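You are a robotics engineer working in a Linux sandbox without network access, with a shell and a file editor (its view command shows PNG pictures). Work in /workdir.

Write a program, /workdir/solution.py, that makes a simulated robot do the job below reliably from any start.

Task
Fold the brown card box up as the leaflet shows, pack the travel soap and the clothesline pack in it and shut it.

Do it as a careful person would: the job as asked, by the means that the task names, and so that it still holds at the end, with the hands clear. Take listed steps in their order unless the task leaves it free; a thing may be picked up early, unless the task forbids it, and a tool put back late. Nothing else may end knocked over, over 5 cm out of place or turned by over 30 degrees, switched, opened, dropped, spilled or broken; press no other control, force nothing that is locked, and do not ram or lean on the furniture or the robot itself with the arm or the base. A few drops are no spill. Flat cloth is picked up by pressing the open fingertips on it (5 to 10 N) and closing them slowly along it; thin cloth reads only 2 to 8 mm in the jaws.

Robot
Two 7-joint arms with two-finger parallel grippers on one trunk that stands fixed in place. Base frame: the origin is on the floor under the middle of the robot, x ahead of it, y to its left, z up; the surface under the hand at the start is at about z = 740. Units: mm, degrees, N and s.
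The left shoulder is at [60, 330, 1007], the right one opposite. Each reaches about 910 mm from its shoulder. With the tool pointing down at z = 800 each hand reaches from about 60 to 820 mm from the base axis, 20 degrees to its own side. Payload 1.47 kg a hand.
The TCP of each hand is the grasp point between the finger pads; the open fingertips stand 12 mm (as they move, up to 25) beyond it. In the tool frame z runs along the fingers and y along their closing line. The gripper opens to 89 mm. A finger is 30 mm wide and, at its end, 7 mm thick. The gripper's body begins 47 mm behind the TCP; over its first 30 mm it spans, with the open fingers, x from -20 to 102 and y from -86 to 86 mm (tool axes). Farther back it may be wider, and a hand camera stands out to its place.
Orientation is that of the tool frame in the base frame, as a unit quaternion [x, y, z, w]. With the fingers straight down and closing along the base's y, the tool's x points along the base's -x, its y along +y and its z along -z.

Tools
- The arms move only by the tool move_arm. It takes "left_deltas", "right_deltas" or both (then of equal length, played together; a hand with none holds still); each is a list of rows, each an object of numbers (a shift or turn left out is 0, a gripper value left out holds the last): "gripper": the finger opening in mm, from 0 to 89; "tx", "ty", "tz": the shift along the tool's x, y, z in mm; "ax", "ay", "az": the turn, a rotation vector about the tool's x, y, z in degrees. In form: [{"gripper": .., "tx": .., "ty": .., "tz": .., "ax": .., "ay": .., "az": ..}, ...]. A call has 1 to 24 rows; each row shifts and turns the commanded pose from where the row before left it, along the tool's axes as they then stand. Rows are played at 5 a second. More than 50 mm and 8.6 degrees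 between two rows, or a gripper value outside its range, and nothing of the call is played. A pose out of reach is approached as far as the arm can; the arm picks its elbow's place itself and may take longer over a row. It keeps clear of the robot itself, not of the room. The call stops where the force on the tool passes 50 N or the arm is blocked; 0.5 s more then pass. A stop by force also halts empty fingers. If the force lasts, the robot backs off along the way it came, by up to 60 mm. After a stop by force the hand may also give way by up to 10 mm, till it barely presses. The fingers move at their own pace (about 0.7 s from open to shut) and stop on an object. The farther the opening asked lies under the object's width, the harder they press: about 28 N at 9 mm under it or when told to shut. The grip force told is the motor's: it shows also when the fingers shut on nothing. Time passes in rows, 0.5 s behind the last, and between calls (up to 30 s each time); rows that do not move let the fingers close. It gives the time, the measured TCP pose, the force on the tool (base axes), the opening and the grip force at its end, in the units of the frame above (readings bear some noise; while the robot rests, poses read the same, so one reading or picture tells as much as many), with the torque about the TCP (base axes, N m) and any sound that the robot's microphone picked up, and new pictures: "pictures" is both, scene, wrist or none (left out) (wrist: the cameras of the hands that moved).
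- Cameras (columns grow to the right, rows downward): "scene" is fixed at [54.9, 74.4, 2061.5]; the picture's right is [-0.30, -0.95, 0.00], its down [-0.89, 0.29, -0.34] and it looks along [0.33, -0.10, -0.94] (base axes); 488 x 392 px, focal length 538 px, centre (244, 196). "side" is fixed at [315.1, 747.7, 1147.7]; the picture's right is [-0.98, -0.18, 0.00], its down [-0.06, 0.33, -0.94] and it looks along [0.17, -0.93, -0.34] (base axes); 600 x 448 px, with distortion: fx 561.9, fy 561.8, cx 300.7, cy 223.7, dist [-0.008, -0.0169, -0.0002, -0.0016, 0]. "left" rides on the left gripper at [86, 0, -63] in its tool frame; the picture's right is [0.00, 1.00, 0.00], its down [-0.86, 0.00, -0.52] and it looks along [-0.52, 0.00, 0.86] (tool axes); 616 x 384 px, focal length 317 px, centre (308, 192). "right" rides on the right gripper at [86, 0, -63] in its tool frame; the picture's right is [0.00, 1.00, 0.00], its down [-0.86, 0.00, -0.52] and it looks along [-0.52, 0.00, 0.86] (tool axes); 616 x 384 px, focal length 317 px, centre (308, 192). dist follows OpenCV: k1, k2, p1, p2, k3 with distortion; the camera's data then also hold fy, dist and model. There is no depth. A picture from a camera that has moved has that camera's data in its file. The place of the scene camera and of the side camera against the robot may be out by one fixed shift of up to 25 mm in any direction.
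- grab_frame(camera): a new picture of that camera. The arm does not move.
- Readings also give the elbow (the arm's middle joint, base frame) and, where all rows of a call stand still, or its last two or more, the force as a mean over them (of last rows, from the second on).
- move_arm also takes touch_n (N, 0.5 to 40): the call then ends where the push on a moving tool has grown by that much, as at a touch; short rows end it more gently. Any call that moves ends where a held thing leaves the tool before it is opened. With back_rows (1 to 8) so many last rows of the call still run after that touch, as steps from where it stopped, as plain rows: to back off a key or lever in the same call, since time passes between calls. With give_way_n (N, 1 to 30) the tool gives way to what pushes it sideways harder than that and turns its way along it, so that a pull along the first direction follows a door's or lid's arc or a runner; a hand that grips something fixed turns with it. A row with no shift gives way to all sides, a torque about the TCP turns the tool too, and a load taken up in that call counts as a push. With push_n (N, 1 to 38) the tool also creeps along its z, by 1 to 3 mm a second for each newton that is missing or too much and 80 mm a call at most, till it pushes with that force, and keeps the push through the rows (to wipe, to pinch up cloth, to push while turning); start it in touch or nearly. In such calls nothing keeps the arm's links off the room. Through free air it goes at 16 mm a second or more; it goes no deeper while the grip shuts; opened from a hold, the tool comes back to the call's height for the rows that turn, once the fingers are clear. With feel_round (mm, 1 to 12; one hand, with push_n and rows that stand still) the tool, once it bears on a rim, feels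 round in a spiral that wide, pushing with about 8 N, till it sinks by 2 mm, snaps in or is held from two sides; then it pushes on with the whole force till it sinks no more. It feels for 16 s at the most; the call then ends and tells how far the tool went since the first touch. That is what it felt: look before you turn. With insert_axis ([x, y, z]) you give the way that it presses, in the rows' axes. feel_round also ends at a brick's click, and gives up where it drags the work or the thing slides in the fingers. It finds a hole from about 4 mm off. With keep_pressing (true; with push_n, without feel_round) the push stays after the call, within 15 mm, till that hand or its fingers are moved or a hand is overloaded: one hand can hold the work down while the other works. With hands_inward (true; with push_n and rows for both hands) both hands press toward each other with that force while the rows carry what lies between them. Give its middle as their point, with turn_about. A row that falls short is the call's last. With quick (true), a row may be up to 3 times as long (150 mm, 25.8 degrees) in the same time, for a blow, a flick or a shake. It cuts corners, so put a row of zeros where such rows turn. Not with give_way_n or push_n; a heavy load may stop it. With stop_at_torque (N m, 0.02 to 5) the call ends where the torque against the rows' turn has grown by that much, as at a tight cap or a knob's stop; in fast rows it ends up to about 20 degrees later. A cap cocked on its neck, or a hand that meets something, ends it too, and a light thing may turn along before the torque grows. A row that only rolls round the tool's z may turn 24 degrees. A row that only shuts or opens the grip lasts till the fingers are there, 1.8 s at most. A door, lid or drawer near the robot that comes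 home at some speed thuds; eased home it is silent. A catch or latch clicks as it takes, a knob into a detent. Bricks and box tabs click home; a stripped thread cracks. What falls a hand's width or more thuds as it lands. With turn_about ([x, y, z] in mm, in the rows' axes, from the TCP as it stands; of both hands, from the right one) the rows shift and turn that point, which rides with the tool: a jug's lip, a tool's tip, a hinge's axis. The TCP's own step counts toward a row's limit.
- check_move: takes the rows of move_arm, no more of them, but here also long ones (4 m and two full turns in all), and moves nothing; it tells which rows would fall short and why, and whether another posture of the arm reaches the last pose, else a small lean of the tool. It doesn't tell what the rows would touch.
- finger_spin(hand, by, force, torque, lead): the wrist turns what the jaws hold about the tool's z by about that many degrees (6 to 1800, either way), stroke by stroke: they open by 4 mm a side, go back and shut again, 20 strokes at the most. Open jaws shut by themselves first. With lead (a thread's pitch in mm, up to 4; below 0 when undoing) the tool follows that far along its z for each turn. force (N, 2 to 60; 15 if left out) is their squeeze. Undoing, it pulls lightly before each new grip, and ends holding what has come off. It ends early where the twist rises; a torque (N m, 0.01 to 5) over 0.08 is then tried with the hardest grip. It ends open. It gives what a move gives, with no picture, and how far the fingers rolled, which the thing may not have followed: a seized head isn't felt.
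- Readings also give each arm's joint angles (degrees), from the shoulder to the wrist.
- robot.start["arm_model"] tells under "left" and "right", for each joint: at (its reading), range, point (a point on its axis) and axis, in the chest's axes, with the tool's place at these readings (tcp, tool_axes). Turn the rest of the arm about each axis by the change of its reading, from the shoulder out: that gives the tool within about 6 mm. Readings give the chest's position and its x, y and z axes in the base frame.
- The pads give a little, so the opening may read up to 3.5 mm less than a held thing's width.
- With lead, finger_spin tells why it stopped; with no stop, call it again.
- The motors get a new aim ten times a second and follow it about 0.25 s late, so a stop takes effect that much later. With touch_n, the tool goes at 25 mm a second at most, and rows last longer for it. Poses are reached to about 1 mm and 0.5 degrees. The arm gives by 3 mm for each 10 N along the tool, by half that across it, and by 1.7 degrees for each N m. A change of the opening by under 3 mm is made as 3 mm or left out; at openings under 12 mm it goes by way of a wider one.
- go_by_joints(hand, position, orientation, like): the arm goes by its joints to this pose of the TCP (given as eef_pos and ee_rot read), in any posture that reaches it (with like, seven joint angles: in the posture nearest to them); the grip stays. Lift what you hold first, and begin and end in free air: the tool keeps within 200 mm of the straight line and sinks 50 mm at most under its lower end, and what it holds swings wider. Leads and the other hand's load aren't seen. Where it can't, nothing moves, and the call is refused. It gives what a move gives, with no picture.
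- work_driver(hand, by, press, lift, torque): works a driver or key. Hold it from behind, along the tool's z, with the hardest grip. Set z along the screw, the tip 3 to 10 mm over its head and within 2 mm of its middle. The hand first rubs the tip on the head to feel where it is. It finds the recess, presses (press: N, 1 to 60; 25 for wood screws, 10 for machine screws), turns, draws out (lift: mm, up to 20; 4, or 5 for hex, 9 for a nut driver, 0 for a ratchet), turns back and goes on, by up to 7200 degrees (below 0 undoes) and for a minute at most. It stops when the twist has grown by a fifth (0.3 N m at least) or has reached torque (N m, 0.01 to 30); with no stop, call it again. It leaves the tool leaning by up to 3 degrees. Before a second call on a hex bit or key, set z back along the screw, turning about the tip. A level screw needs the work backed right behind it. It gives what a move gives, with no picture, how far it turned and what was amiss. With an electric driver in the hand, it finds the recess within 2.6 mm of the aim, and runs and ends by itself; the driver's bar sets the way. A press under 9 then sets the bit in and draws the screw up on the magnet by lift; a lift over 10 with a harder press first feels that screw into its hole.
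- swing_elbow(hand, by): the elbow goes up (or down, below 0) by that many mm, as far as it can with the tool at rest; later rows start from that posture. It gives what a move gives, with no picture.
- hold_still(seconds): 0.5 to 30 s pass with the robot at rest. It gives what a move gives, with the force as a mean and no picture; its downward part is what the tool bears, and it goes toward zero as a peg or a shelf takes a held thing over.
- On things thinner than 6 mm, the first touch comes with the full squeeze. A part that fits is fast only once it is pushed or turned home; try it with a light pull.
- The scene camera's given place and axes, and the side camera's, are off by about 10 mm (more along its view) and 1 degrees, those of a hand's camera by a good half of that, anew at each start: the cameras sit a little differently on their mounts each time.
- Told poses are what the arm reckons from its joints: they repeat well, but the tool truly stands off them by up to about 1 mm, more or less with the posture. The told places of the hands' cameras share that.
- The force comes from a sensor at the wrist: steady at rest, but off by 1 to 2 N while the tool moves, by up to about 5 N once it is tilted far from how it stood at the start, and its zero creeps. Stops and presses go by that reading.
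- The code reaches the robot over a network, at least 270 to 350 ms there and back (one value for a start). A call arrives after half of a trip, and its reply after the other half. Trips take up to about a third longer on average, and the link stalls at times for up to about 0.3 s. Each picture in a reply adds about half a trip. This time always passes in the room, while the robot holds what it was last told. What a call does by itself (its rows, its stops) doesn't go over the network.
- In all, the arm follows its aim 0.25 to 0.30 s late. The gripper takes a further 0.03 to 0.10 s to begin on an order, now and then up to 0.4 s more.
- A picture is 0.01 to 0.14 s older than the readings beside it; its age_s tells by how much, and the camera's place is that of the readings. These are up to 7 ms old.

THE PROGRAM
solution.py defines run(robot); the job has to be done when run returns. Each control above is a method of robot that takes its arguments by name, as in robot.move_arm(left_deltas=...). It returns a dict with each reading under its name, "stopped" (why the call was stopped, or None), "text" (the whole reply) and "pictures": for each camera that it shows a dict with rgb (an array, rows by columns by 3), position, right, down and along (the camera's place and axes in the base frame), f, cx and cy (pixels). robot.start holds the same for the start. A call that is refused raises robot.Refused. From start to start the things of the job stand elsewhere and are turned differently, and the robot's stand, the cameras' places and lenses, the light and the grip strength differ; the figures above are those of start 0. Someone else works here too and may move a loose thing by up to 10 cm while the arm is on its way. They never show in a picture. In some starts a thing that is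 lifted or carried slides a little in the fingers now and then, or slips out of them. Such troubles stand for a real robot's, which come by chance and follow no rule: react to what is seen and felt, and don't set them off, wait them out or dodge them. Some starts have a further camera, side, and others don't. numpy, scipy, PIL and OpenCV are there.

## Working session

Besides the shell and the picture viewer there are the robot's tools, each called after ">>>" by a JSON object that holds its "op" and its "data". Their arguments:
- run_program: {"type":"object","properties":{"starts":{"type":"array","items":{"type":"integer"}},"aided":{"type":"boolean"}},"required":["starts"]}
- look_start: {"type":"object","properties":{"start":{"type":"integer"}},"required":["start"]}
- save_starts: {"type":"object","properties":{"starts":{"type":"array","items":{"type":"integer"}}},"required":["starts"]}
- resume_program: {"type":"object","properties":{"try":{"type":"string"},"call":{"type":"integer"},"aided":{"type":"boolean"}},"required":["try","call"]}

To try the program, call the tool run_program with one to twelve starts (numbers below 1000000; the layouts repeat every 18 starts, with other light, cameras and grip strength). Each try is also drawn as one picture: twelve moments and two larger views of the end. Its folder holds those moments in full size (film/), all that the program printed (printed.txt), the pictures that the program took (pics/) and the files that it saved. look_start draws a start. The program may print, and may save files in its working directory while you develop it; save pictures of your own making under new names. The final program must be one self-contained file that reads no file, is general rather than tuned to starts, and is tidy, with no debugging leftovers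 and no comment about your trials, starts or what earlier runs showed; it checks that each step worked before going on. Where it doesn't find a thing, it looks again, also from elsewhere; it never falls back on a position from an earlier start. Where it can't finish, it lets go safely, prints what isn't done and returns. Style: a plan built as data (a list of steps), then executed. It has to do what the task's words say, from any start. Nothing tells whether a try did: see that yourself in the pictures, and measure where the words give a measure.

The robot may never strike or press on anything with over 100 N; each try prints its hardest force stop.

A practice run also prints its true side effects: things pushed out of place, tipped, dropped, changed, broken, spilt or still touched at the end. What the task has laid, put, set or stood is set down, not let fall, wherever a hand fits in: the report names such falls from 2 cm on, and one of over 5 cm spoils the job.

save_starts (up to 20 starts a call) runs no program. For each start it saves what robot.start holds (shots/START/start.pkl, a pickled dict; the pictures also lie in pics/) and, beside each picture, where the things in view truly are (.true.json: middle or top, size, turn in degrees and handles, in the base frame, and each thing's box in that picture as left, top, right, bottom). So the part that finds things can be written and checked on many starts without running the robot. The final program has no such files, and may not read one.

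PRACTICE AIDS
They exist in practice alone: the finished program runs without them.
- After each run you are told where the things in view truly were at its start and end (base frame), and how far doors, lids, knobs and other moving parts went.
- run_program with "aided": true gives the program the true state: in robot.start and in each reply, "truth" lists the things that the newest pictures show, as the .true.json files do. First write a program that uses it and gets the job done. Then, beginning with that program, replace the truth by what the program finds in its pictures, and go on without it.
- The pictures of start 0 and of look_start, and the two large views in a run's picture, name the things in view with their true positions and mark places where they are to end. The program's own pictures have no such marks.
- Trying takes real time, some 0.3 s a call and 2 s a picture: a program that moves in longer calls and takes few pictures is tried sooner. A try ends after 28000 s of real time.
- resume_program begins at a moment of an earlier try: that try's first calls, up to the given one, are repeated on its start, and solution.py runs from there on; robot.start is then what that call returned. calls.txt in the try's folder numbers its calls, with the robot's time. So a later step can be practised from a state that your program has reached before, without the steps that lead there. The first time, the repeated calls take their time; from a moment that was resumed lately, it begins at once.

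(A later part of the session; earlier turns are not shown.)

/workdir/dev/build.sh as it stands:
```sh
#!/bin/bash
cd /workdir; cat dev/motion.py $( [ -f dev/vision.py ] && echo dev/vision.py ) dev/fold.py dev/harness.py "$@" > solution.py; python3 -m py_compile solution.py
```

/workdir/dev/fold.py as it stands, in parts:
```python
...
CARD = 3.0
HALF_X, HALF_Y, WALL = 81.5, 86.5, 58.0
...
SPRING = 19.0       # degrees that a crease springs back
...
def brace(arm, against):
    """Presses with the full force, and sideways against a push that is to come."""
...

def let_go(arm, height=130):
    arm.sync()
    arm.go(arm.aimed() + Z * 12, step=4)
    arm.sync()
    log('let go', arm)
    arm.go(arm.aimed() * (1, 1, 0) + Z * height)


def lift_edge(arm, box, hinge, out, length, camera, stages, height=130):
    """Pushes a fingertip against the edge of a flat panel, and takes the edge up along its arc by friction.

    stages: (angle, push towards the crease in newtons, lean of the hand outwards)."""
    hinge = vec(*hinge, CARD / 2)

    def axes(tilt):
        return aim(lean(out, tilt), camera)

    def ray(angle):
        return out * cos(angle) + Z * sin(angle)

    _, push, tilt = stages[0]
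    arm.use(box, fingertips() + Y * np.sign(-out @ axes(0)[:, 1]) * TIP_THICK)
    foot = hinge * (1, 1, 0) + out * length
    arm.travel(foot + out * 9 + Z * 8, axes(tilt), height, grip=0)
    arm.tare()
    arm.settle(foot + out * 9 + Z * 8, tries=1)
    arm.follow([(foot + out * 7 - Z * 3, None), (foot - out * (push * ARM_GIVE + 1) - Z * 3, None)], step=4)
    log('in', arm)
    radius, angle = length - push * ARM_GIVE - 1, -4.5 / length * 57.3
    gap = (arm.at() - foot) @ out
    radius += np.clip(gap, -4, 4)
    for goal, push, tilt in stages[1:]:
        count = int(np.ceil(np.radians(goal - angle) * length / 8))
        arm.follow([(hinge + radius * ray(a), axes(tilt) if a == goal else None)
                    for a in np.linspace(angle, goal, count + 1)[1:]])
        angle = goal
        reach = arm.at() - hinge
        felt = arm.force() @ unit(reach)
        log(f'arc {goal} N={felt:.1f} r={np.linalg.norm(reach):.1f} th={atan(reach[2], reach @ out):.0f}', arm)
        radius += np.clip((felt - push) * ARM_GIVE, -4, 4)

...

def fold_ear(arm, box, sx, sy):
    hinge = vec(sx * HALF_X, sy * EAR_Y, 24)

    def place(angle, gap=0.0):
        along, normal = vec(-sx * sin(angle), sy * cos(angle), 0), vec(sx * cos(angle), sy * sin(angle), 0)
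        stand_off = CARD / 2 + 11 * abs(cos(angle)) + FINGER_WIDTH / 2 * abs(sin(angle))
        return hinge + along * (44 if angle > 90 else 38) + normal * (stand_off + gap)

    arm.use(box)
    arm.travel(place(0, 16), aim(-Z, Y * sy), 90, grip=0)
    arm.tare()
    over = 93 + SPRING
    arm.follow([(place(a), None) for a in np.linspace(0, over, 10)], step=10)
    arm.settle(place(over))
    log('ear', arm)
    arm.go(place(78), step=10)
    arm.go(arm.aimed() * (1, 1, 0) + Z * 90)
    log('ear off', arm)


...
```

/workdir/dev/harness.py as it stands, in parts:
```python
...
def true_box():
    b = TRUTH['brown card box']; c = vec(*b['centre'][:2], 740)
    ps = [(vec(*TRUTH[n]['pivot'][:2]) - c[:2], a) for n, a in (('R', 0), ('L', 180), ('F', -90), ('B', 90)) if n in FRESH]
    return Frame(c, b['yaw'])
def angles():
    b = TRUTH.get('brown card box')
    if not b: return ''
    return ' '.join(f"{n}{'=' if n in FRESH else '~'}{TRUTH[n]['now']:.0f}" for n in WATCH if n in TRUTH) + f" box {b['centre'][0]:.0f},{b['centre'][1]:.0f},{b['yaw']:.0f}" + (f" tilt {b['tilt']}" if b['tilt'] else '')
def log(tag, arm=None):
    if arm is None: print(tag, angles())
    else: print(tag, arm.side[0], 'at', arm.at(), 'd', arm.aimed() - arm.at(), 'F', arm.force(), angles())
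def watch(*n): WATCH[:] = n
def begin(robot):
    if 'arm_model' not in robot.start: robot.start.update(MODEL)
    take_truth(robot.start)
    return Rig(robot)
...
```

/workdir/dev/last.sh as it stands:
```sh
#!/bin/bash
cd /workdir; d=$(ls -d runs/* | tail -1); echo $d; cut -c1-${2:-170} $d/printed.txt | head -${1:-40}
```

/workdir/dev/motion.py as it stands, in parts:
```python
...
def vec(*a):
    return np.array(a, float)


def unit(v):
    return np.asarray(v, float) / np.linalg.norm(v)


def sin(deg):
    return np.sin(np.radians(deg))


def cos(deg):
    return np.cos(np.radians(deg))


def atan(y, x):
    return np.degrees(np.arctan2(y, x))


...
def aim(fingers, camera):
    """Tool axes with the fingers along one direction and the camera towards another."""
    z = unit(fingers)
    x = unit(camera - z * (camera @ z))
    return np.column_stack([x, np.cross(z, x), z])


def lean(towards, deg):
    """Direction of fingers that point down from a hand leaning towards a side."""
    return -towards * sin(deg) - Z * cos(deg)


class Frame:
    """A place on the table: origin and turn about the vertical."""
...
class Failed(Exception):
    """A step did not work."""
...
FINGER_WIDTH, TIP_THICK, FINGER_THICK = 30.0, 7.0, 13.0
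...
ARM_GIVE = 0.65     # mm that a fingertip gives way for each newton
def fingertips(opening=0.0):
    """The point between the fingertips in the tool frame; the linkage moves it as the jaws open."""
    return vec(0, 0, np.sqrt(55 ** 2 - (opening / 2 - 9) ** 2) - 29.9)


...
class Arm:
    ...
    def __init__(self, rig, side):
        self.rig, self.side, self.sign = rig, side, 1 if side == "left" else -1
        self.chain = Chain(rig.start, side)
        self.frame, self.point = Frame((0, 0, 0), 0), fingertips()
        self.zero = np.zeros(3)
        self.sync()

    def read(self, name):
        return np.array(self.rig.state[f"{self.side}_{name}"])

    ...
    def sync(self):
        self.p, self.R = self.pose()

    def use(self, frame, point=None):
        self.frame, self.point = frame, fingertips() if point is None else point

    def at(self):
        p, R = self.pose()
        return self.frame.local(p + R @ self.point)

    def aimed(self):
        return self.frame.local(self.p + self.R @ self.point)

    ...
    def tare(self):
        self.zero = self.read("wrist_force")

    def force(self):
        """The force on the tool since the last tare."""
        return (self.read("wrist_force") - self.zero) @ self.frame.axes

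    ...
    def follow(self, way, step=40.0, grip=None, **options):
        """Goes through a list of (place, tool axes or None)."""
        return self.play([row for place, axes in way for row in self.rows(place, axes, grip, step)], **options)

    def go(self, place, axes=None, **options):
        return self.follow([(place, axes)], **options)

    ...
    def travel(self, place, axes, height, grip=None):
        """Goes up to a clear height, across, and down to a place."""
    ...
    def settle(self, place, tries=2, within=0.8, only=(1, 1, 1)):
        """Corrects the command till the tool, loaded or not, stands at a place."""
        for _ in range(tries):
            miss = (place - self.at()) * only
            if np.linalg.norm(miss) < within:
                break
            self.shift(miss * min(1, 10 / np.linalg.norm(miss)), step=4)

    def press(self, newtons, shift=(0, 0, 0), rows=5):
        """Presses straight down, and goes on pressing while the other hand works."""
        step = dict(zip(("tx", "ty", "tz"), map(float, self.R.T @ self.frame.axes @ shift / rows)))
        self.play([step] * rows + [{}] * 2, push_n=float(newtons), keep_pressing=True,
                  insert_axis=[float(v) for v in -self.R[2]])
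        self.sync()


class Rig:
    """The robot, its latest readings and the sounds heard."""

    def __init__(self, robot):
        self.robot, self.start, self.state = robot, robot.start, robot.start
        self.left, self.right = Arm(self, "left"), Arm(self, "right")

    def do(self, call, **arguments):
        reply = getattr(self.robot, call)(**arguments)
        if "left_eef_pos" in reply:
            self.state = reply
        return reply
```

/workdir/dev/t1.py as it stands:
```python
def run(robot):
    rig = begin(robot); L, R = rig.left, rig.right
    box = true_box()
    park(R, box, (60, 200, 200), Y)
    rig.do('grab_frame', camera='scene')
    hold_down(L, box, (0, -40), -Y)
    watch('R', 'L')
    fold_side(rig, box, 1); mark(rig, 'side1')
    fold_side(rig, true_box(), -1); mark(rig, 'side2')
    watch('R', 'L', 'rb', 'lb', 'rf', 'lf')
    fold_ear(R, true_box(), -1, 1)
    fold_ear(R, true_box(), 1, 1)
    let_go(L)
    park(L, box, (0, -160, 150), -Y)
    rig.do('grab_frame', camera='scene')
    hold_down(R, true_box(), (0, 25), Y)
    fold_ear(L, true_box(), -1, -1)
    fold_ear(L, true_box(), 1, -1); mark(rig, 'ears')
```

View /workdir/runs/014_start14/film.png

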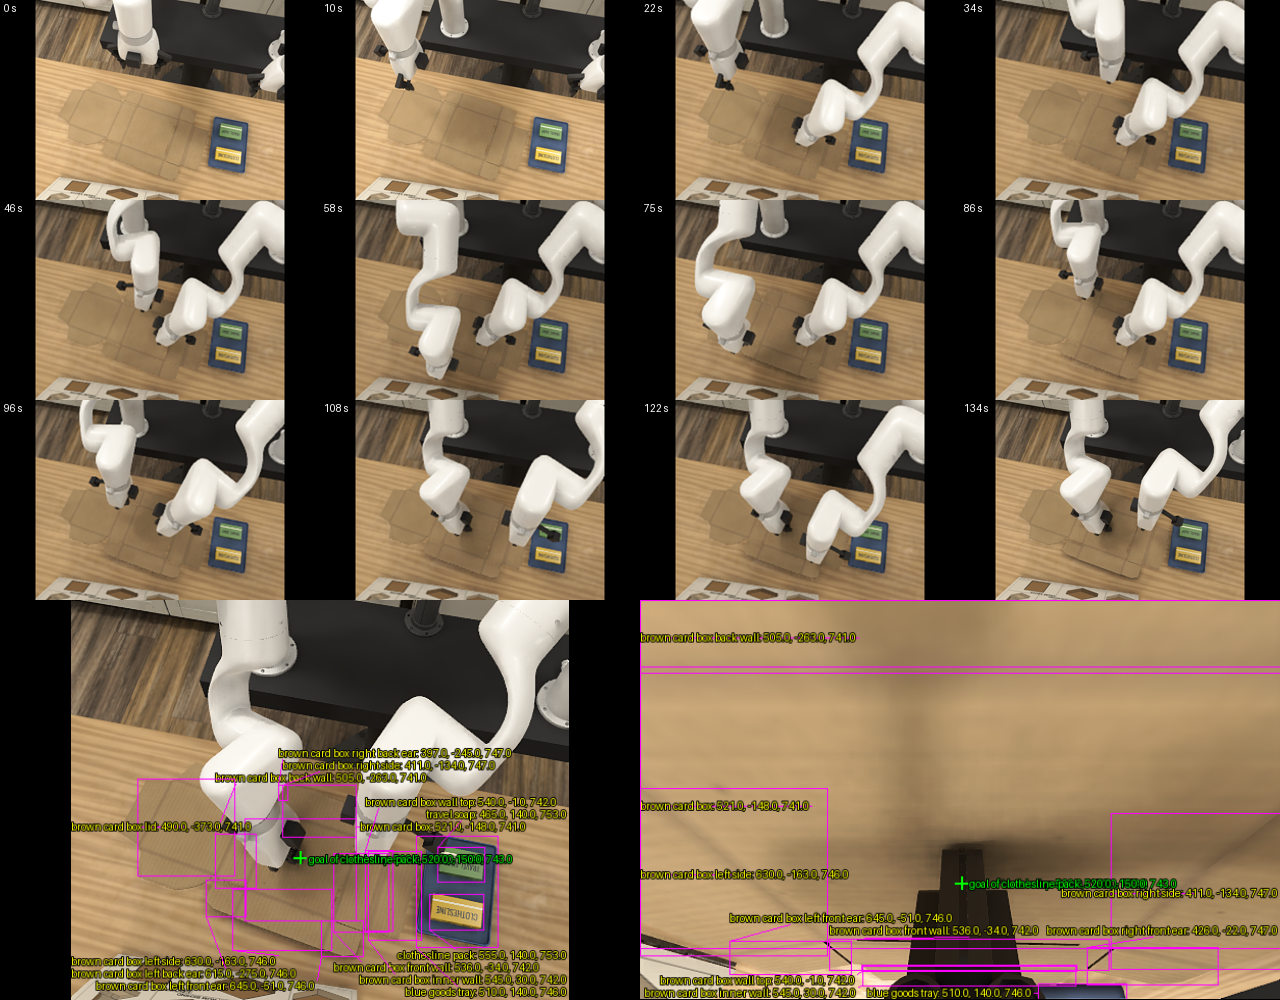

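```bash
cd /workdir && python3 - <<'EOF'
import re
s = open('dev/motion.py').read()
s = s.replace("""        self.zero = np.zeros(3)
        self.sync()
""", """        self.zero, self.preload = np.zeros(3), np.zeros(3)
        self.sync()
""")
s = s.replace("""                  insert_axis=[float(v) for v in -self.R[2]])
        self.sync()
""", """                  insert_axis=[float(v) for v in -self.R[2]])
        self.preload = self.preload + shift
        self.sync()

    def ease(self):
        \"\"\"Takes a press back the way it was built up, so that nothing is dragged.\"\"\"
        self.sync()
        self.follow([(self.aimed() - self.preload + Z * self.force()[2] * ARM_GIVE, None),
                     (self.aimed() - self.preload + Z * (self.force()[2] * ARM_GIVE + 15), None)], step=6)
        self.preload = np.zeros(3)
        self.sync()
""")
open('dev/motion.py','w').write(s)

s = open('dev/fold.py').read()
a = s.index('def let_go'); b = s.index('def fold_ear')
s = s[:a] + '''def let_go(arm, height=130):
    arm.ease()
    log('let go', arm)
    arm.go(arm.aimed() * (1, 1, 0) + Z * height)


def stroke(arm, hinge, out, length, camera, push, risen, goal, follow):
    """Pushes a fingertip against a panel's edge and takes the edge up along its arc by friction.

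    The hand leans with the panel by the share `follow`. Gives the angle up to which the edge was felt."""

    def axes(angle):
        return aim(lean(out, -4 - follow * max(angle - 10, 0)), camera)

    def ray(angle):
        return out * cos(angle) + Z * sin(angle)

    catch = Z * (CARD / 2 + length * sin(risen))
    foot = hinge + length * ray(risen) - catch
    arm.go(foot + out * 9 + Z * 8, axes(0))
    arm.tare()
    arm.settle(foot + out * 9 + Z * 8, tries=1)
    arm.follow([(foot + out * 7 - Z * 3, None), (foot - out * (push * ARM_GIVE + 1) - Z * 3, None)], step=4)
    log('in', arm)
    radius = length - push * ARM_GIVE - 1 + np.clip((arm.at() - foot) @ out, -4, 4)
    angle, felt_to = risen - np.degrees(3 / length), risen
    for to in np.linspace(risen, goal, int(np.ceil((goal - risen) / 11)) + 1)[1:]:
        count = int(np.ceil(np.radians(to - angle) * length / 6))
        arm.follow([(hinge + radius * ray(a) - catch, axes(a)) for a in np.linspace(angle, to, count + 1)[1:]])
        angle, reach = to, arm.at() + catch - hinge
        felt = arm.force() @ unit(reach)
        log(f'arc {to:.0f} N={felt:.1f} r={np.linalg.norm(reach):.1f} th={atan(reach[2], reach @ out):.0f}', arm)
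        if np.linalg.norm(arm.force()) < 2:
            break
        felt_to = atan(reach[2], reach @ out)
        radius += np.clip((felt - (push if risen == 0 else min(push, 4.5 / np.tan(np.radians(to))))) * ARM_GIVE, -3, 3)
    return felt_to


def edge_point(out, camera):
    """The lower edge of the shut fingers' flank that faces the box."""
    return fingertips() + Y * np.sign(-out @ aim(-Z, camera)[:, 1]) * TIP_THICK


def lift_edge(arm, box, hinge, out, length, camera, height=130):
    """Raises a flat panel half way. The first stroke only sets the crease so that the edge stays off the table."""
    hinge = vec(*hinge, CARD / 2)
    clear = hinge + out * (length + 12)
    arm.use(box, edge_point(out, camera))
    arm.travel(clear + Z * 30, aim(-Z, camera), height, grip=0)
    risen = 0
    for _ in range(5):
        goal = 55 if risen > 5 else 35
        reached = stroke(arm, hinge, out, length, camera, 9 if risen < 5 else 8, risen, goal, 0.2 if risen < 5 else 0)
        if reached > 45:
            return
        risen = max(risen, reached - SPRING - 2)
        arm.go(clear * (1, 1, 0) + Z * arm.aimed()[2], step=8)
        log('off', arm)
    raise Failed("a panel could not be lifted off the table")


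def fold_side(rig, box, sx):
    arm, out = rig.right, X * sx
    brace(rig.left, out * 3)
    lift_edge(arm, box, (sx * HALF_X, 38), out, WALL, Y)
    high = 48.0
    over = 88 + SPRING
    end = vec(sx * (HALF_X + (high - CARD / 2) * cos(over) / sin(over) + CARD / 2), 38, high)
    arm.follow([(vec(sx * (HALF_X + 16), 38, high - 2), aim(-Z, Y)), (vec(sx * (HALF_X + 2), 38, high), None), (end, None)], step=6)
    log('over', arm)
    arm.settle(end)
    log('over', arm)
    arm.go(vec(sx * (HALF_X + 18), 38, high), step=8)
    log('back', arm)


''' + s[b:]
open('dev/fold.py','w').write(s)
EOF
dev/build.sh dev/t1.py
```

```text
(no output)
```

>>> {"op": "run_program", "data": {"starts": [14], "aided": true}}

```text
start 14: the program ran to its end; ended at 177 s after 100 calls; force stops 0; side effects: kit box is still touched; picture: runs/015_start14/film.png
truly, at the start (base frame, mm): brown card box middle [523.0, -153.0, 741.0], turned 172.0 degrees; travel soap middle [465.0, 140.0, 753.0], turned -90.0 degrees; brown card box inside top [523.0, -155.0, 743.0], turned 172.0 degrees; clothesline pack middle [555.0, 140.0, 753.0], turned -90.0 degrees; blue goods tray middle [510.0, 140.0, 746.0], turned -90.0 degrees; brown card box right side middle [414.0, -138.0, 741.0], turned to -0.0 degrees (shut 90.0, open 0.0); brown card box right back ear middle [398.0, -249.0, 741.0], turned to 0.0 degrees (shut 90.0, open 0.0); brown card box back wall middle [507.0, -268.0, 741.0], turned to -0.0 degrees (shut 90.0, open 0.0); brown card box right front ear middle [430.0, -26.0, 741.0], turned to -0.0 degrees (shut 90.0, open 0.0); brown card box right lid wing middle [392.0, -367.0, 741.0], turned to 0.0 degrees (shut 90.0, open 0.0); brown card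 box inner wall middle [548.0, 25.0, 741.0], turned to -0.0 degrees (shut 90.0, open 0.0); brown card box front wall middle [539.0, -39.0, 741.0], turned to -0.0 degrees (shut 90.0, open 0.0); brown card box lid middle [492.0, -377.0, 741.0], turned to 0.0 degrees (shut 90.0, open 0.0); brown card box wall top middle [544.0, -7.0, 741.0], turned to -0.0 degrees (shut 90.0, open 0.0); brown card box left side middle [633.0, -169.0, 741.0], turned to -0.0 degrees (shut 90.0, open 0.0); brown card box left back ear middle [617.0, -280.0, 741.0], turned to 0.0 degrees (shut 90.0, open 0.0)
truly, at the end (base frame, mm): brown card box middle [525.0, -154.0, 741.0], turned 172.0 degrees; travel soap middle [465.0, 140.0, 753.0], turned -90.0 degrees; brown card box inside top [525.0, -155.0, 743.0], turned 172.0 degrees; clothesline pack middle [555.0, 140.0, 753.0], turned -90.0 degrees; brown card box back wall middle [510.0, -268.0, 741.0], turned to 0.0 degrees (shut 90.0, open 0.0); brown card box left side middle [628.0, -167.0, 760.0], turned to 40.2 degrees (shut 90.0, open 0.0); brown card box right side middle [423.0, -140.0, 761.0], turned to 42.7 degrees (shut 90.0, open 0.0); brown card box right front ear middle [437.0, -28.0, 761.0], turned to -1.5 degrees (shut 90.0, open 0.0); brown card box front wall middle [540.0, -39.0, 742.0], turned to 0.0 degrees (shut 90.0, open 0.0); brown card box wall top middle [545.0, -7.0, 742.0], turned to -0.0 degrees (shut 90.0, open 0.0); brown card box left back ear middle [613.0, -279.0, 760.0], turned to -1.5 degrees (shut 90.0, open 0.0); brown card box right back ear middle [408.0, -251.0, 761.0], turned to -1.5 degrees (shut 90.0, open 0.0); brown card box inner wall middle [549.0, 25.0, 742.0], turned to -0.0 degrees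 (shut 90.0, open 0.0); brown card box left front ear middle [643.0, -56.0, 760.0], turned to -1.5 degrees (shut 90.0, open 0.0); brown card box lid middle [495.0, -378.0, 741.0], turned to -0.0 degrees (shut 90.0, open 0.0); blue goods tray middle [510.0, 140.0, 746.0], turned -90.0 degrees
truly, parts that move: brown card box right side turns from 90 (shut) to 0 (open) degrees: -0 at the start, -0 to 106.9 on the way, 42.7 at the end; brown card box right back ear turns from 90 (shut) to 0 (open) degrees: 0 at the start, -2.5 to 0 on the way, -1.5 at the end; brown card box back wall turns from 90 (shut) to 0 (open) degrees: -0 at the start, -0 to -0 on the way, 0 at the end; brown card box right front ear turns from 90 (shut) to 0 (open) degrees: -0 at the start, -2.8 to -0 on the way, -1.5 at the end; brown card box right lid wing turns from 90 (shut) to 0 (open) degrees: 0 at the start, 0 to 0 on the way, 0 at the end; brown card box inner wall turns from 90 (shut) to 0 (open) degrees: -0 at the start, -0 to -0 on the way, -0 at the end; brown card box front wall turns from 90 (shut) to 0 (open) degrees: -0 at the start, -0 to -0 on the way, 0 at the end; brown card box lid turns from 90 (shut) to 0 (open) degrees: 0 at the start, 0 to 0 on the way, -0 at the end
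3.5 -1.1 -2.3] F [-9.2  0.6  0.2] R=55 L=27 box 525,-154,173
arc 35 N=8.3 r=54.6 th=36 r at [-125.9   39.1   31.8] d [ 3.5 -1.1 -3.2] F [-9.1 -0.   1.6] R=55 L=35 box 525,-154,173
off r at [-150.4   37.    29.6] d [-1.1  1.  -1. ] F [0.  0.  0.1] R=55 L=12 box 525,-154,173
in r at [-140.2   38.9    4.9] d [ 8.7 -0.9 -7.9] F [-14.6   0.1   3.6] R=55 L=18 box 523,-154,172
arc 25 N=10.3 r=61.8 th=27 r at [-136.5   38.9   13.4] d [ 5.7 -0.9 -5.3] F [-10.2   0.8   2.6] R=55 L=27 box 523,-154,172
arc 35 N=8.6 r=62.3 th=36 r at [-132.    39.1   21.8] d [ 4.7 -1.1 -4.6] F [-9.   0.3  2.2] R=55 L=37 box 523,-154,172
arc 45 N=5.8 r=61.9 th=45 r at [-125.5   39.1   28.9] d [ 3.5 -1.1 -3.1] F [-6.4  0.9  1.8] R=55 L=46 box 523,-154,172
arc 55 N=5.0 r=62.0 th=55 r at [-117.2   38.6   36. ] d [ 2.4 -0.6 -3.1] F [-5.4  1.5  2.3] R=55 L=57 box 523,-154,172
over r at [-68.7  37.9  48.2] d [-0.   0.1 -0.2] F [-2.8  0.4 -0.2] R=55 L=107 box 523,-154,172
over r at [-68.7  37.9  48.2] d [-0.   0.1 -0.2] F [-2.8  0.4 -0.2] R=55 L=107 box 523,-154,172
back r at [-98.6  37.6  48.4] d [-0.9  0.4 -0.4] F [-0.7  0.   1.1] R=55 L=69 box 523,-154,172
## side2 call 63 qL [45. 42. -6. 94. 36. 36. 95.] qR [ 22.  32. -11. 100.   7.  48. 105.]
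ear r at [-33.3  84.6  23.8] d [ 0.8 -0.6  0.1] F [ 0.3 -0.6 -0.8] R=55 L=40 rb=0 lb=-2 rf=0 lf=0 box 523,-154,172
ear off r at [-48.2 110.1  89.6] d [-0.  -0.8  0.4] F [ 0.1 -0.1 -0.5] R=55 L=40 rb=0 lb=-2 rf=0 lf=0 box 523,-154,172
ear r at [33.6 84.3 24.2] d [-0.2  0.7 -0.2] F [-0.6  0.4 -1.8] R=43 L=40 rb=-2 lb=-2 rf=0 lf=0 box 525,-154,172
ear off r at [ 48.1 109.   90. ] d [ 0.   0.3 -0. ] F [-0.1 -0.  -1.5] R=43 L=40 rb=-2 lb=-2 rf=0 lf=0 box 525,-154,172
let go l at [ -1.3 -39.5  12.5] d [0. 0. 0.] F [ 0.1  0.1 -0.9] R=43 L=40 rb=-2 lb=-2 rf=0 lf=0 box 525,-154,172
brace r at [-1.  24.9  2.4] d [0. 0. 0.] F [-0.8 -0.8 34. ] R=43 L=40 rb=-2 lb=-2 rf=0 lf=0 box 525,-153,172
ear l at [-33.6 -84.2  24.3] d [-0.4  0.6  0.5] F [ 0.   0.5 -1. ] R=43 L=40 rb=-2 lb=-2 rf=0 lf=-2 box 525,-153,172
ear off l at [ -47.5 -110.3   88.6] d [-0.6  1.   1.4] F [-0.1 -0.  -1.4] R=43 L=40 rb=-2 lb=-2 rf=0 lf=-2 box 525,-154,172
ear l at [ 34.1 -85.1  23.7] d [-0.7  0.2  0.3] F [-0.3  0.4 -1.6] R=43 L=40 rb=-2 lb=-2 rf=-2 lf=-2 box 525,-154,172
ear off l at [  49.4 -109.7   89.2] d [-1.3  0.4  0.8] F [ 0.4  0.2 -1.3] R=43 L=40 rb=-2 lb=-2 rf=-2 lf=-2 box 525,-154,172
## ears call 100 qL [ 56.  27. -18. 102.  10.  53. 116.] qR [ 20.  20.  -5. 130.  47.  28.  71.]
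```

```bash
cd /workdir && dev/last.sh 40 150
```

```text
runs/015_start14
brace l at [ -1.3 -39.2   3.5] d [0. 0. 0.] F [-1.4  2.9 31.8]  box 524,-154,172
brace l at [ -1.3 -39.1   3.5] d [0. 0. 0.] F [ 2.1 -0.9 32.8]  box 524,-154,172
brace l at [ -1.3 -39.1   3.5] d [0. 0. 0.] F [-0.2  0.2 33. ]  box 524,-154,172
brace l at [ -1.3 -39.2   3.5] d [0. 0. 0.] F [-3.5  1.2 32.6] R=0 L=0 box 524,-154,172
in r at [137.1  37.   -1.1] d [-4.5  1.  -1.9] F [12.8 -2.3  9.4] R=-0 L=0 box 524,-154,172
arc 9 N=9.5 r=54.3 th=5 r at [135.6  38.5   4.6] d [-5.9 -0.5  2.8] F [ 9.7 -2.6 -0.9] R=6 L=0 box 525,-154,173
arc 18 N=8.9 r=54.1 th=13 r at [134.2  38.6  12.3] d [-5.8 -0.6  2.4] F [ 9.4 -1.1 -1.1] R=13 L=0 box 525,-154,173
arc 26 N=0.2 r=48.6 th=27 r at [125.   38.2  21.8] d [ 0.5 -0.2 -0.1] F [ 0.3 -0.1 -0.2] R=0 L=0 box 525,-154,173
off r at [150.4  37.7  21.7] d [1.1 0.3 0. ] F [0.2 0.1 0.2] R=0 L=0 box 525,-154,173
in r at [136.3  37.3  -1. ] d [-3.6  0.7 -2. ] F [10.5  0.4  9.7] R=0 L=0 box 525,-154,173
arc 9 N=9.9 r=53.5 th=4 r at [134.9  37.9   3.6] d [-6.1  0.1  3.6] F [10.  -1.8 -0.5] R=5 L=0 box 526,-154,173
arc 18 N=9.1 r=53.2 th=12 r at [133.5  38.2  11. ] d [-5.8 -0.2  3.5] F [ 9.6 -1.2 -1.1] R=12 L=0 box 526,-154,173
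arc 26 N=9.9 r=53.2 th=20 r at [131.5  38.5  18.1] d [-6.4 -0.5  3.4] F [10.7 -1.7 -0.4] R=19 L=0 box 526,-154,173
arc 35 N=10.1 r=53.1 th=29 r at [127.8  38.7  25.9] d [-6.  -0.7  2.3] F [10.9 -0.9  1.1] R=28 L=0 box 526,-154,173
off r at [150.5  38.   28.1] d [1.  0.  0.1] F [0.3 0.2 0.4] R=8 L=0 box 526,-154,173
in r at [142.5  37.6  -1.2] d [-9.8  0.4 -1.8] F [21.3 -0.5 14. ] R=7 L=0 box 526,-154,173
arc 18 N=12.6 r=61.1 th=13 r at [140.9  38.7   5.9] d [-6.6 -0.7  2.5] F [12.8 -1.8  0.8] R=14 L=0 box 526,-154,173
arc 27 N=7.6 r=60.9 th=23 r at [137.7  38.4  15.3] d [-4.2 -0.4  2.9] F [ 8.6 -0.5 -0.7] R=24 L=0 box 526,-154,173
arc 36 N=9.5 r=60.8 th=32 r at [133.2  38.4  23.8] d [-4.8 -0.4  2.3] F [10.1 -0.6  1.8] R=34 L=0 box 526,-154,173
arc 46 N=3.7 r=60.7 th=43 r at [126.2  38.1  32.8] d [-2.5 -0.1  2. ] F [ 5.6  0.1 -0.7] R=45 L=0 box 526,-154,173
arc 55 N=4.1 r=60.5 th=52 r at [118.4  38.   39.7] d [-2.5 -0.   1. ] F [5.8 0.  0.7] R=55 L=0 box 526,-154,173
over r at [70.  38.4 46.8] d [-1.3 -0.4  1.2] F [ 3.5 -1.  -1.3] R=105 L=0 box 526,-154,173
over r at [68.6 38.2 47.6] d [-1.  -0.6  1.6] F [ 3.4 -0.5 -1.7] R=107 L=0 box 526,-154,173
back r at [98.7 38.6 48.3] d [ 0.8 -0.6 -0.3] F [ 1.7 -0.4 -1.3] R=76 L=0 box 526,-154,173
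## side1 call 40 qL [46. 42. -6. 96. 37. 34. 94.] qR [ 26.   0.  -2. 146.   0.  34. 122.]
brace l at [ -2.  -39.3   3.2] d [0. 0. 0.] F [ 6.7 -4.3 33.7] R=69 L=0 box 526,-154,173
brace l at [ -2.  -39.2   3.3] d [0. 0. 0.] F [ 0.2  2.7 32.8] R=69 L=0 box 526,-154,173
brace l at [ -2.  -39.2   3.3] d [0. 0. 0.] F [ 4.8 -1.4 33.8] R=69 L=0 box 526,-154,173
in r at [-137.9   37.5    0.3] d [ 5.2  0.5 -3.3] F [-10.8  -1.1  -0.1] R=55 L=2 box 526,-154,173
arc 9 N=10.5 r=54.5 th=10 r at [-135.1   39.1    9.7] d [ 4.6 -1.1 -2.2] F [-10.7  -0.3  -0.6] R=55 L=11 box 525,-154,173
arc 18 N=8.8 r=54.2 th=18 r at [-133.    39.2   17. ] d [ 3.3 -1.2 -1.8] F [-9.7 -0.2 -1.2] R=55 L=18 box 525,-154,173
arc 26 N=8.3 r=54.5 th=27 r at [-130.2   39.1   24.6] d [ 3.5 -1.1 -2.3] F [-9.2  0.6  0.2] R=55 L=27 box 525,-154,173
arc 35 N=8.3 r=54.6 th=36 r at [-125.9   39.1   31.8] d [ 3.5 -1.1 -3.2] F [-9.1 -0.   1.6] R=55 L=35 box 525,-154,173
off r at [-150.4   37.    29.6] d [-1.1  1.  -1. ] F [0.  0.  0.1] R=55 L=12 box 525,-154,173
in r at [-140.2   38.9    4.9] d [ 8.7 -0.9 -7.9] F [-14.6   0.1   3.6] R=55 L=18 box 523,-154,172
arc 25 N=10.3 r=61.8 th=27 r at [-136.5   38.9   13.4] d [ 5.7 -0.9 -5.3] F [-10.2   0.8   2.6] R=55 L=27 box 523,-154,172
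arc 35 N=8.6 r=62.3 th=36 r at [-132.    39.1   21.8] d [ 4.7 -1.1 -4.6] F [-9.   0.3  2.2] R=55 L=37 box 523,-154,172
arc 45 N=5.8 r=61.9 th=45 r at [-125.5   39.1   28.9] d [ 3.5 -1.1 -3.1] F [-6.4  0.9  1.8] R=55 L=46 box 523,-154,172
arc 55 N=5.0 r=62.0 th=55 r at [-117.2   38.6   36. ] d [ 2.4 -0.6 -3.1] F [-5.4  1.5  2.3] R=55 L=57 box 523,-154,172
over r at [-68.7  37.9  48.2] d [-0.   0.1 -0.2] F [-2.8  0.4 -0.2] R=55 L=107 box 523,-154,172
```

View /workdir/runs/015_start14/film.png

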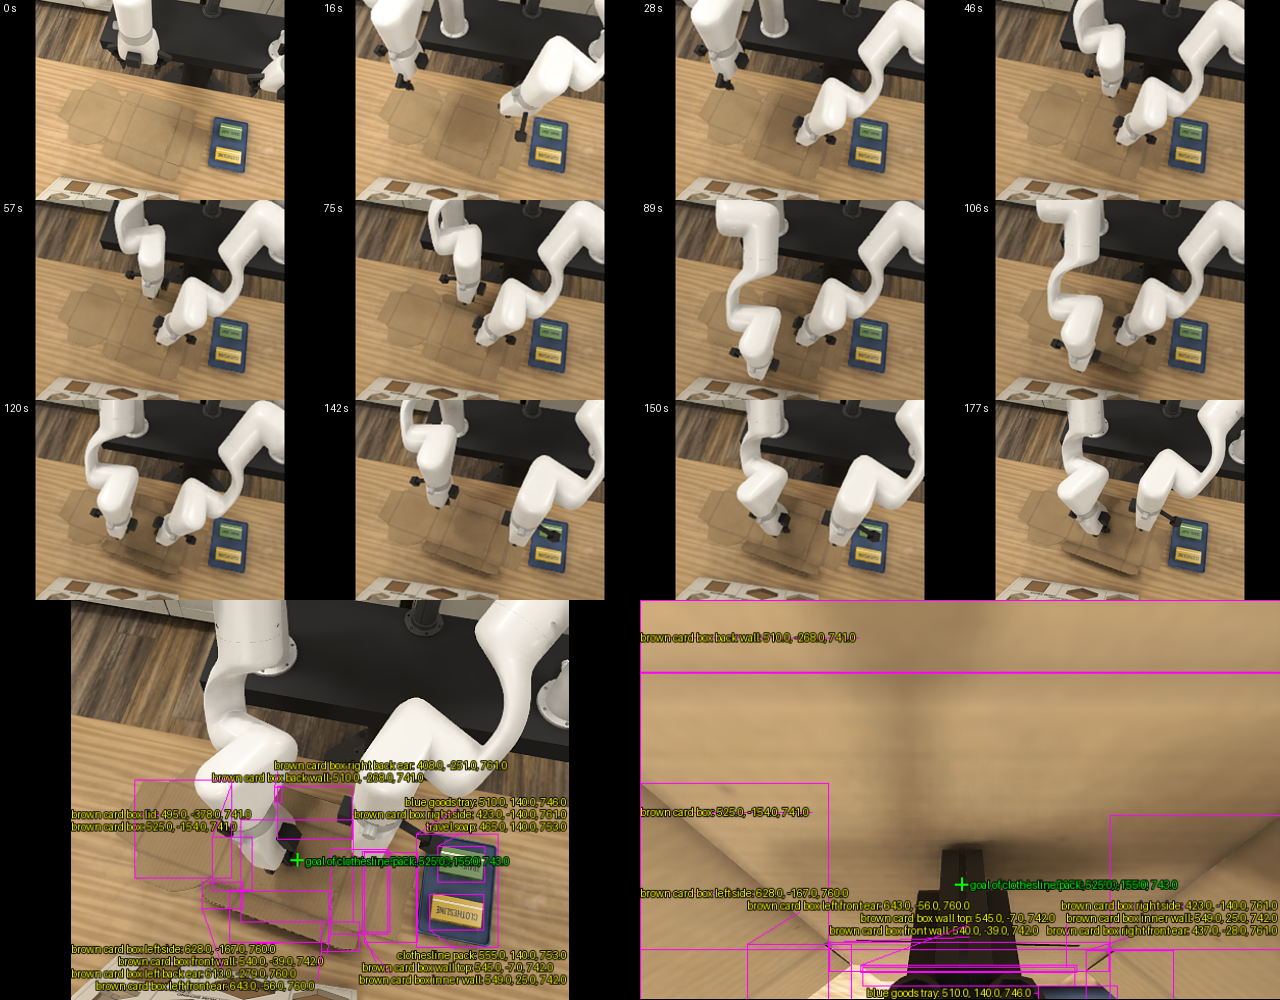

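```bash
cd /workdir
cat > dev/t2.py <<'EOF'
def run(robot):
    rig = begin(robot); L, R = rig.left, rig.right
    rig.do('grab_frame', camera='scene')
    box = Frame((526, -154, 740), 173)
    watch('R', 'rb', 'rf')
    L.use(box); R.use(box, edge_point(X, Y)); R.tare()
    hinge = vec(HALF_X, 45, 1.5)
    def spot(a, r=48):
        return hinge + r * (X * cos(a) + Z * sin(a)) + 1.5 * (X * sin(a) - Z * cos(a))
    ax = aim(lean(Y, 8), Y)
    R.go(spot(45) + X * 12, ax); log('rest', R); R.tare()
    for goal, wait in ((107, 0), (107, 10), (130, 0), (150, 0), (165, 0), (174, 0), (174, 0)):
        R.follow([(spot(a), None) for a in np.arange(55, goal, 10)] + [(spot(goal), None)], step=10)
        R.settle(spot(goal)); log(f'at {goal}', R)
        if wait: rig.do('hold_still', seconds=wait); log('waited', R)
        R.follow([(spot(a), None) for a in np.arange(goal - 10, 110, -10)] + [(spot(100), None)], step=10); log('  100', R)
        R.follow([(spot(a), None) for a in np.arange(90, 50, -10)] + [(spot(45) + X * 12, None)], step=10); log('  rest', R)
    for i in range(3):
        rig.do('hold_still', seconds=10); log('later', R)
EOF
dev/build.sh dev/t2.py
```

```text
(no output)
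```

>>> {"op": "resume_program", "data": {"try": "015_start14", "call": 40, "aided": true}}

```text
start 14: the program crashed; ended at 135 s after 29 calls; force stops 1, the hardest at 58 N; side effects: kit box is still touched; kit box right side is still touched; picture: runs/016_start14/film.png
truly, at the start (base frame, mm): brown card box middle [523.0, -153.0, 741.0], turned 172.0 degrees; travel soap middle [465.0, 140.0, 753.0], turned -90.0 degrees; brown card box inside top [523.0, -155.0, 743.0], turned 172.0 degrees; clothesline pack middle [555.0, 140.0, 753.0], turned -90.0 degrees; blue goods tray middle [510.0, 140.0, 746.0], turned -90.0 degrees; brown card box right side middle [414.0, -138.0, 741.0], turned to -0.0 degrees (shut 90.0, open 0.0); brown card box right back ear middle [398.0, -249.0, 741.0], turned to 0.0 degrees (shut 90.0, open 0.0); brown card box back wall middle [507.0, -268.0, 741.0], turned to -0.0 degrees (shut 90.0, open 0.0); brown card box right front ear middle [430.0, -26.0, 741.0], turned to -0.0 degrees (shut 90.0, open 0.0); brown card box right lid wing middle [392.0, -367.0, 741.0], turned to 0.0 degrees (shut 90.0, open 0.0); brown card box inner wall middle [548.0, 25.0, 741.0], turned to -0.0 degrees (shut 90.0, open 0.0); brown card box front wall middle [539.0, -39.0, 741.0], turned to -0.0 degrees (shut 90.0, open 0.0); brown card box lid middle [492.0, -377.0, 741.0], turned to 0.0 degrees (shut 90.0, open 0.0); brown card box wall top middle [544.0, -7.0, 741.0], turned to -0.0 degrees (shut 90.0, open 0.0); brown card box left side middle [633.0, -169.0, 741.0], turned to -0.0 degrees (shut 90.0, open 0.0); brown card box left back ear middle [617.0, -280.0, 741.0], turned to 0.0 degrees (shut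 90.0, open 0.0)
truly, at the end (base frame, mm): brown card box middle [529.0, -154.0, 741.0], turned 174.0 degrees; travel soap middle [465.0, 140.0, 753.0], turned -90.0 degrees; brown card box inside top [528.0, -155.0, 743.0], turned 174.0 degrees; clothesline pack middle [555.0, 140.0, 753.0], turned -90.0 degrees; brown card box right back ear middle [455.0, -237.0, 778.0], turned to -74.6 degrees (shut 90.0, open 0.0); brown card box right side middle [475.0, -148.0, 752.0], turned to 159.7 degrees (shut 90.0, open 0.0); brown card box right front ear middle [474.0, -56.0, 778.0], turned to -74.6 degrees (shut 90.0, open 0.0); brown card box front wall middle [541.0, -38.0, 742.0], turned to 0.0 degrees (shut 90.0, open 0.0); brown card box back wall middle [516.0, -269.0, 741.0], turned to 0.0 degrees (shut 90.0, open 0.0); brown card box wall top middle [544.0, -6.0, 742.0], turned to -0.0 degrees (shut 90.0, open 0.0); brown card box left side middle [639.0, -165.0, 742.0], turned to 0.0 degrees (shut 90.0, open 0.0); brown card box left front ear middle [650.0, -53.0, 742.0], turned to 0.0 degrees (shut 90.0, open 0.0); brown card box inner wall middle [548.0, 25.0, 742.0], turned to -0.0 degrees (shut 90.0, open 0.0); brown card box left back ear middle [627.0, -277.0, 742.0], turned to 0.0 degrees (shut 90.0, open 0.0); brown card box lid middle [505.0, -379.0, 742.0], turned to -0.0 degrees (shut 90.0, open 0.0); brown card box right lid wing middle [405.0, -372.0, 742.0], turned to 0.0 degrees (shut 90.0, open 0.0)
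truly, parts that move: brown card box right side turns from 90 (shut) to 0 (open) degrees: -0 at the start, -0 to 162.4 on the way, 159.7 at the end; brown card box right back ear turns from 90 (shut) to 0 (open) degrees: 0 at the start, -78.9 to 0 on the way, -74.6 at the end; brown card box back wall turns from 90 (shut) to 0 (open) degrees: -0 at the start, -0 to -0 on the way, 0 at the end; brown card box right front ear turns from 90 (shut) to 0 (open) degrees: -0 at the start, -78.9 to -0 on the way, -74.6 at the end; brown card box right lid wing turns from 90 (shut) to 0 (open) degrees: 0 at the start, 0 to 0 on the way, 0 at the end; brown card box inner wall turns from 90 (shut) to 0 (open) degrees: -0 at the start, -0 to -0 on the way, -0 at the end; brown card box front wall turns from 90 (shut) to 0 (open) degrees: -0 at the start, -0 to -0 on the way, 0 at the end; brown card box lid turns from 90 (shut) to 0 (open) degrees: 0 at the start, 0 to 0 on the way, -0 at the end
 -1.3 -1.3] F [0.1 0.9 3.4] R=128 rb=0 rf=0 box 526,-154,174
  100 r at [74.7 45.5 49.9] d [-0.1 -0.5 -0.9] F [ 0.3 -0.1  2.6] R=101 rb=0 rf=0 box 526,-154,174
  rest r at [128.1  45.   35.1] d [ 0.4 -0.  -0.7] F [ 0.  -0.2  0.2] R=55 rb=0 rf=0 box 526,-154,174
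at 150 r at [38.7 45.5 27.8] d [ 2.9 -1.1 -7. ] F [ 4.1  2.1 12.2] R=148 rb=-30 rf=-30 box 526,-154,174
  100 r at [74.3 45.8 50.3] d [ 0.4 -0.8 -1.3] F [0.5 0.2 1.5] R=99 rb=-12 rf=-12 box 526,-154,174
  rest r at [128.3  45.7  35.7] d [ 0.2 -0.7 -1.3] F [0.1 0.3 0.4] R=64 rb=-8 rf=-8 box 526,-154,174
at 165 r at [33.1 45.3 17. ] d [  3.2  -0.8 -13.2] F [11.   1.7 27.4] R=162 rb=-79 rf=-79 box 526,-154,174
  100 r at [73.5 45.8 50.1] d [ 1.2 -0.8 -1.1] F [ 0.3 -0.7  0.7] R=100 rb=-40 rf=-40 box 526,-154,174
  rest r at [127.3  45.6  36. ] d [ 1.2 -0.6 -1.6] F [-0.2 -0.2  0.8] R=83 rb=-40 rf=-40 box 526,-154,174
   >> stops so far: 1, the hardest at 58 N
   >> stopped in row 3 (right hand): the force on the tool passed its limit at 58 N (the readings are from after the stop); the commanded pose is now the measured one
Traceback (most recent call last):
  File "solution.py", line 452, in run
    R.settle(spot(goal)); log(f'at {goal}', R)
    ~~~~~~~~^^^^^^^^^^^^
  File "solution.py", line 229, in settle
    self.shift(miss * min(1, 10 / np.linalg.norm(miss)), step=4)
    ~~~~~~~~~~^^^^^^^^^^^^^^^^^^^^^^^^^^^^^^^^^^^^^^^^^^^^^^^^^^
  File "solution.py", line 208, in shift
    return self.go(self.aimed() + by, **options)
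           ~~~~~~~^^^^^^^^^^^^^^^^^^^^^^^^^^^^^^
  File "solution.py", line 205, in go
    return self.follow([(place, axes)], **options)
           ~~~~~~~~~~~^^^^^^^^^^^^^^^^^^^^^^^^^^^^
  File "solution.py", line 202, in follow
    return self.play([row for place, axes in way for row in self.rows(place, axes, grip, step)], **options)
           ~~~~~~~~~^^^^^^^^^^^^^^^^^^^^^^^^^^^^^^^^^^^^^^^^^^^^^^^^^^^^^^^^^^^^^^^^^^^^^^^^^^^^^^^^^^^^^^^
  File "solution.py", line 197, in play
    raise Failed(f"the {self.side} arm fell short: {reply['stopped'] or 'out of reach'}")
<run_path>.Failed: the right arm fell short: stopped in row 3 (right hand): the force on the tool passed its limit at 58 N (the readings are from after the stop); the commanded pose is now the measured one
```

```bash
cd /workdir && dev/last.sh 14 150
```

```text
runs/016_start14
rest r at [128.1  44.9  35. ] d [ 0.4  0.1 -0.6] F [-1.3  0.2  0.2] R=55 rb=0 rf=0 box 526,-154,173
at 107 r at [69.2 45.1 47.8] d [-0.3 -0.1  0.1] F [ 2.9 -1.4 -0.5] R=110 rb=0 rf=0 box 526,-154,173
  100 r at [73.9 45.4 50.1] d [ 0.7 -0.4 -1.1] F [ 0.9 -0.2  3. ] R=99 rb=0 rf=0 box 526,-154,173
  rest r at [127.8  45.   34.7] d [ 0.7 -0.  -0.3] F [-1.  -0.7  0.4] R=46 rb=0 rf=0 box 526,-154,173
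at 107 r at [67.7 44.7 48.9] d [ 2.1  0.9 -3.8] F [ 0.3 -1.9  6.6] R=106 rb=0 rf=0 box 526,-154,173
waited r at [67.8 44.8 48.9] d [ 2.   0.8 -3.8] F [ 0.8 -2.   6.5] R=106 rb=0 rf=0 box 526,-154,174
  100 r at [73.9 45.4 50.3] d [ 0.7 -0.4 -1.3] F [ 1.  -0.5  2.8] R=100 rb=0 rf=0 box 526,-154,174
  rest r at [128.4  45.2  34.6] d [ 0.2 -0.2 -0.2] F [-0.3 -0.5  0.3] R=47 rb=0 rf=0 box 526,-154,174
at 130 r at [52.1 45.4 39. ] d [ 0.6 -1.3 -1.3] F [0.1 0.9 3.4] R=128 rb=0 rf=0 box 526,-154,174
  100 r at [74.7 45.5 49.9] d [-0.1 -0.5 -0.9] F [ 0.3 -0.1  2.6] R=101 rb=0 rf=0 box 526,-154,174
  rest r at [128.1  45.   35.1] d [ 0.4 -0.  -0.7] F [ 0.  -0.2  0.2] R=55 rb=0 rf=0 box 526,-154,174
at 150 r at [38.7 45.5 27.8] d [ 2.9 -1.1 -7. ] F [ 4.1  2.1 12.2] R=148 rb=-30 rf=-30 box 526,-154,174
  100 r at [74.3 45.8 50.3] d [ 0.4 -0.8 -1.3] F [0.5 0.2 1.5] R=99 rb=-12 rf=-12 box 526,-154,174
  rest r at [128.3  45.7  35.7] d [ 0.2 -0.7 -1.3] F [0.1 0.3 0.4] R=64 rb=-8 rf=-8 box 526,-154,174
```

```bash
cd /workdir && cat > dev/t2.py <<'EOF'
def run(robot):
    rig = begin(robot); L, R = rig.left, rig.right
    rig.do('grab_frame', camera='scene')
    box = true_box()
    watch('L', 'lb', 'lf')
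    out = -X
    L.use(box); R.use(box, edge_point(out, Y)); R.tare()
    hinge = vec(-HALF_X, 58, 1.5)
    def spot(a, r=51):
        return hinge + r * (out * cos(a) + Z * sin(a)) + 1.5 * (out * sin(a) - Z * cos(a))
    away = hinge + out * 50 + Z * 47
    R.go(away); rig.do('hold_still', seconds=2); log('rest', R); R.tare()
    for goal, wait in ((107, 0), (107, 20), (120, 0), (133, 0), (133, 0), (133, 0), (141, 0), (149, 0), (149, 20), (156, 0)):
        R.follow([(away - out * 20 - Z * 3, None)] + [(spot(a), None) for a in np.arange(90, goal, 10)] + [(spot(goal), None)], step=10)
        R.settle(spot(goal)); log(f'at {goal}', R)
        if wait: rig.do('hold_still', seconds=wait)
        R.follow([(spot(a), None) for a in np.arange(goal - 10, 100, -10)] + [(spot(90), None), (away, None)], step=8); a = angles()[:20]
        rig.do('hold_still', seconds=3); print('    rest', wait, a, '->', angles())
EOF
dev/build.sh dev/t2.py
```

```text
(no output)
```

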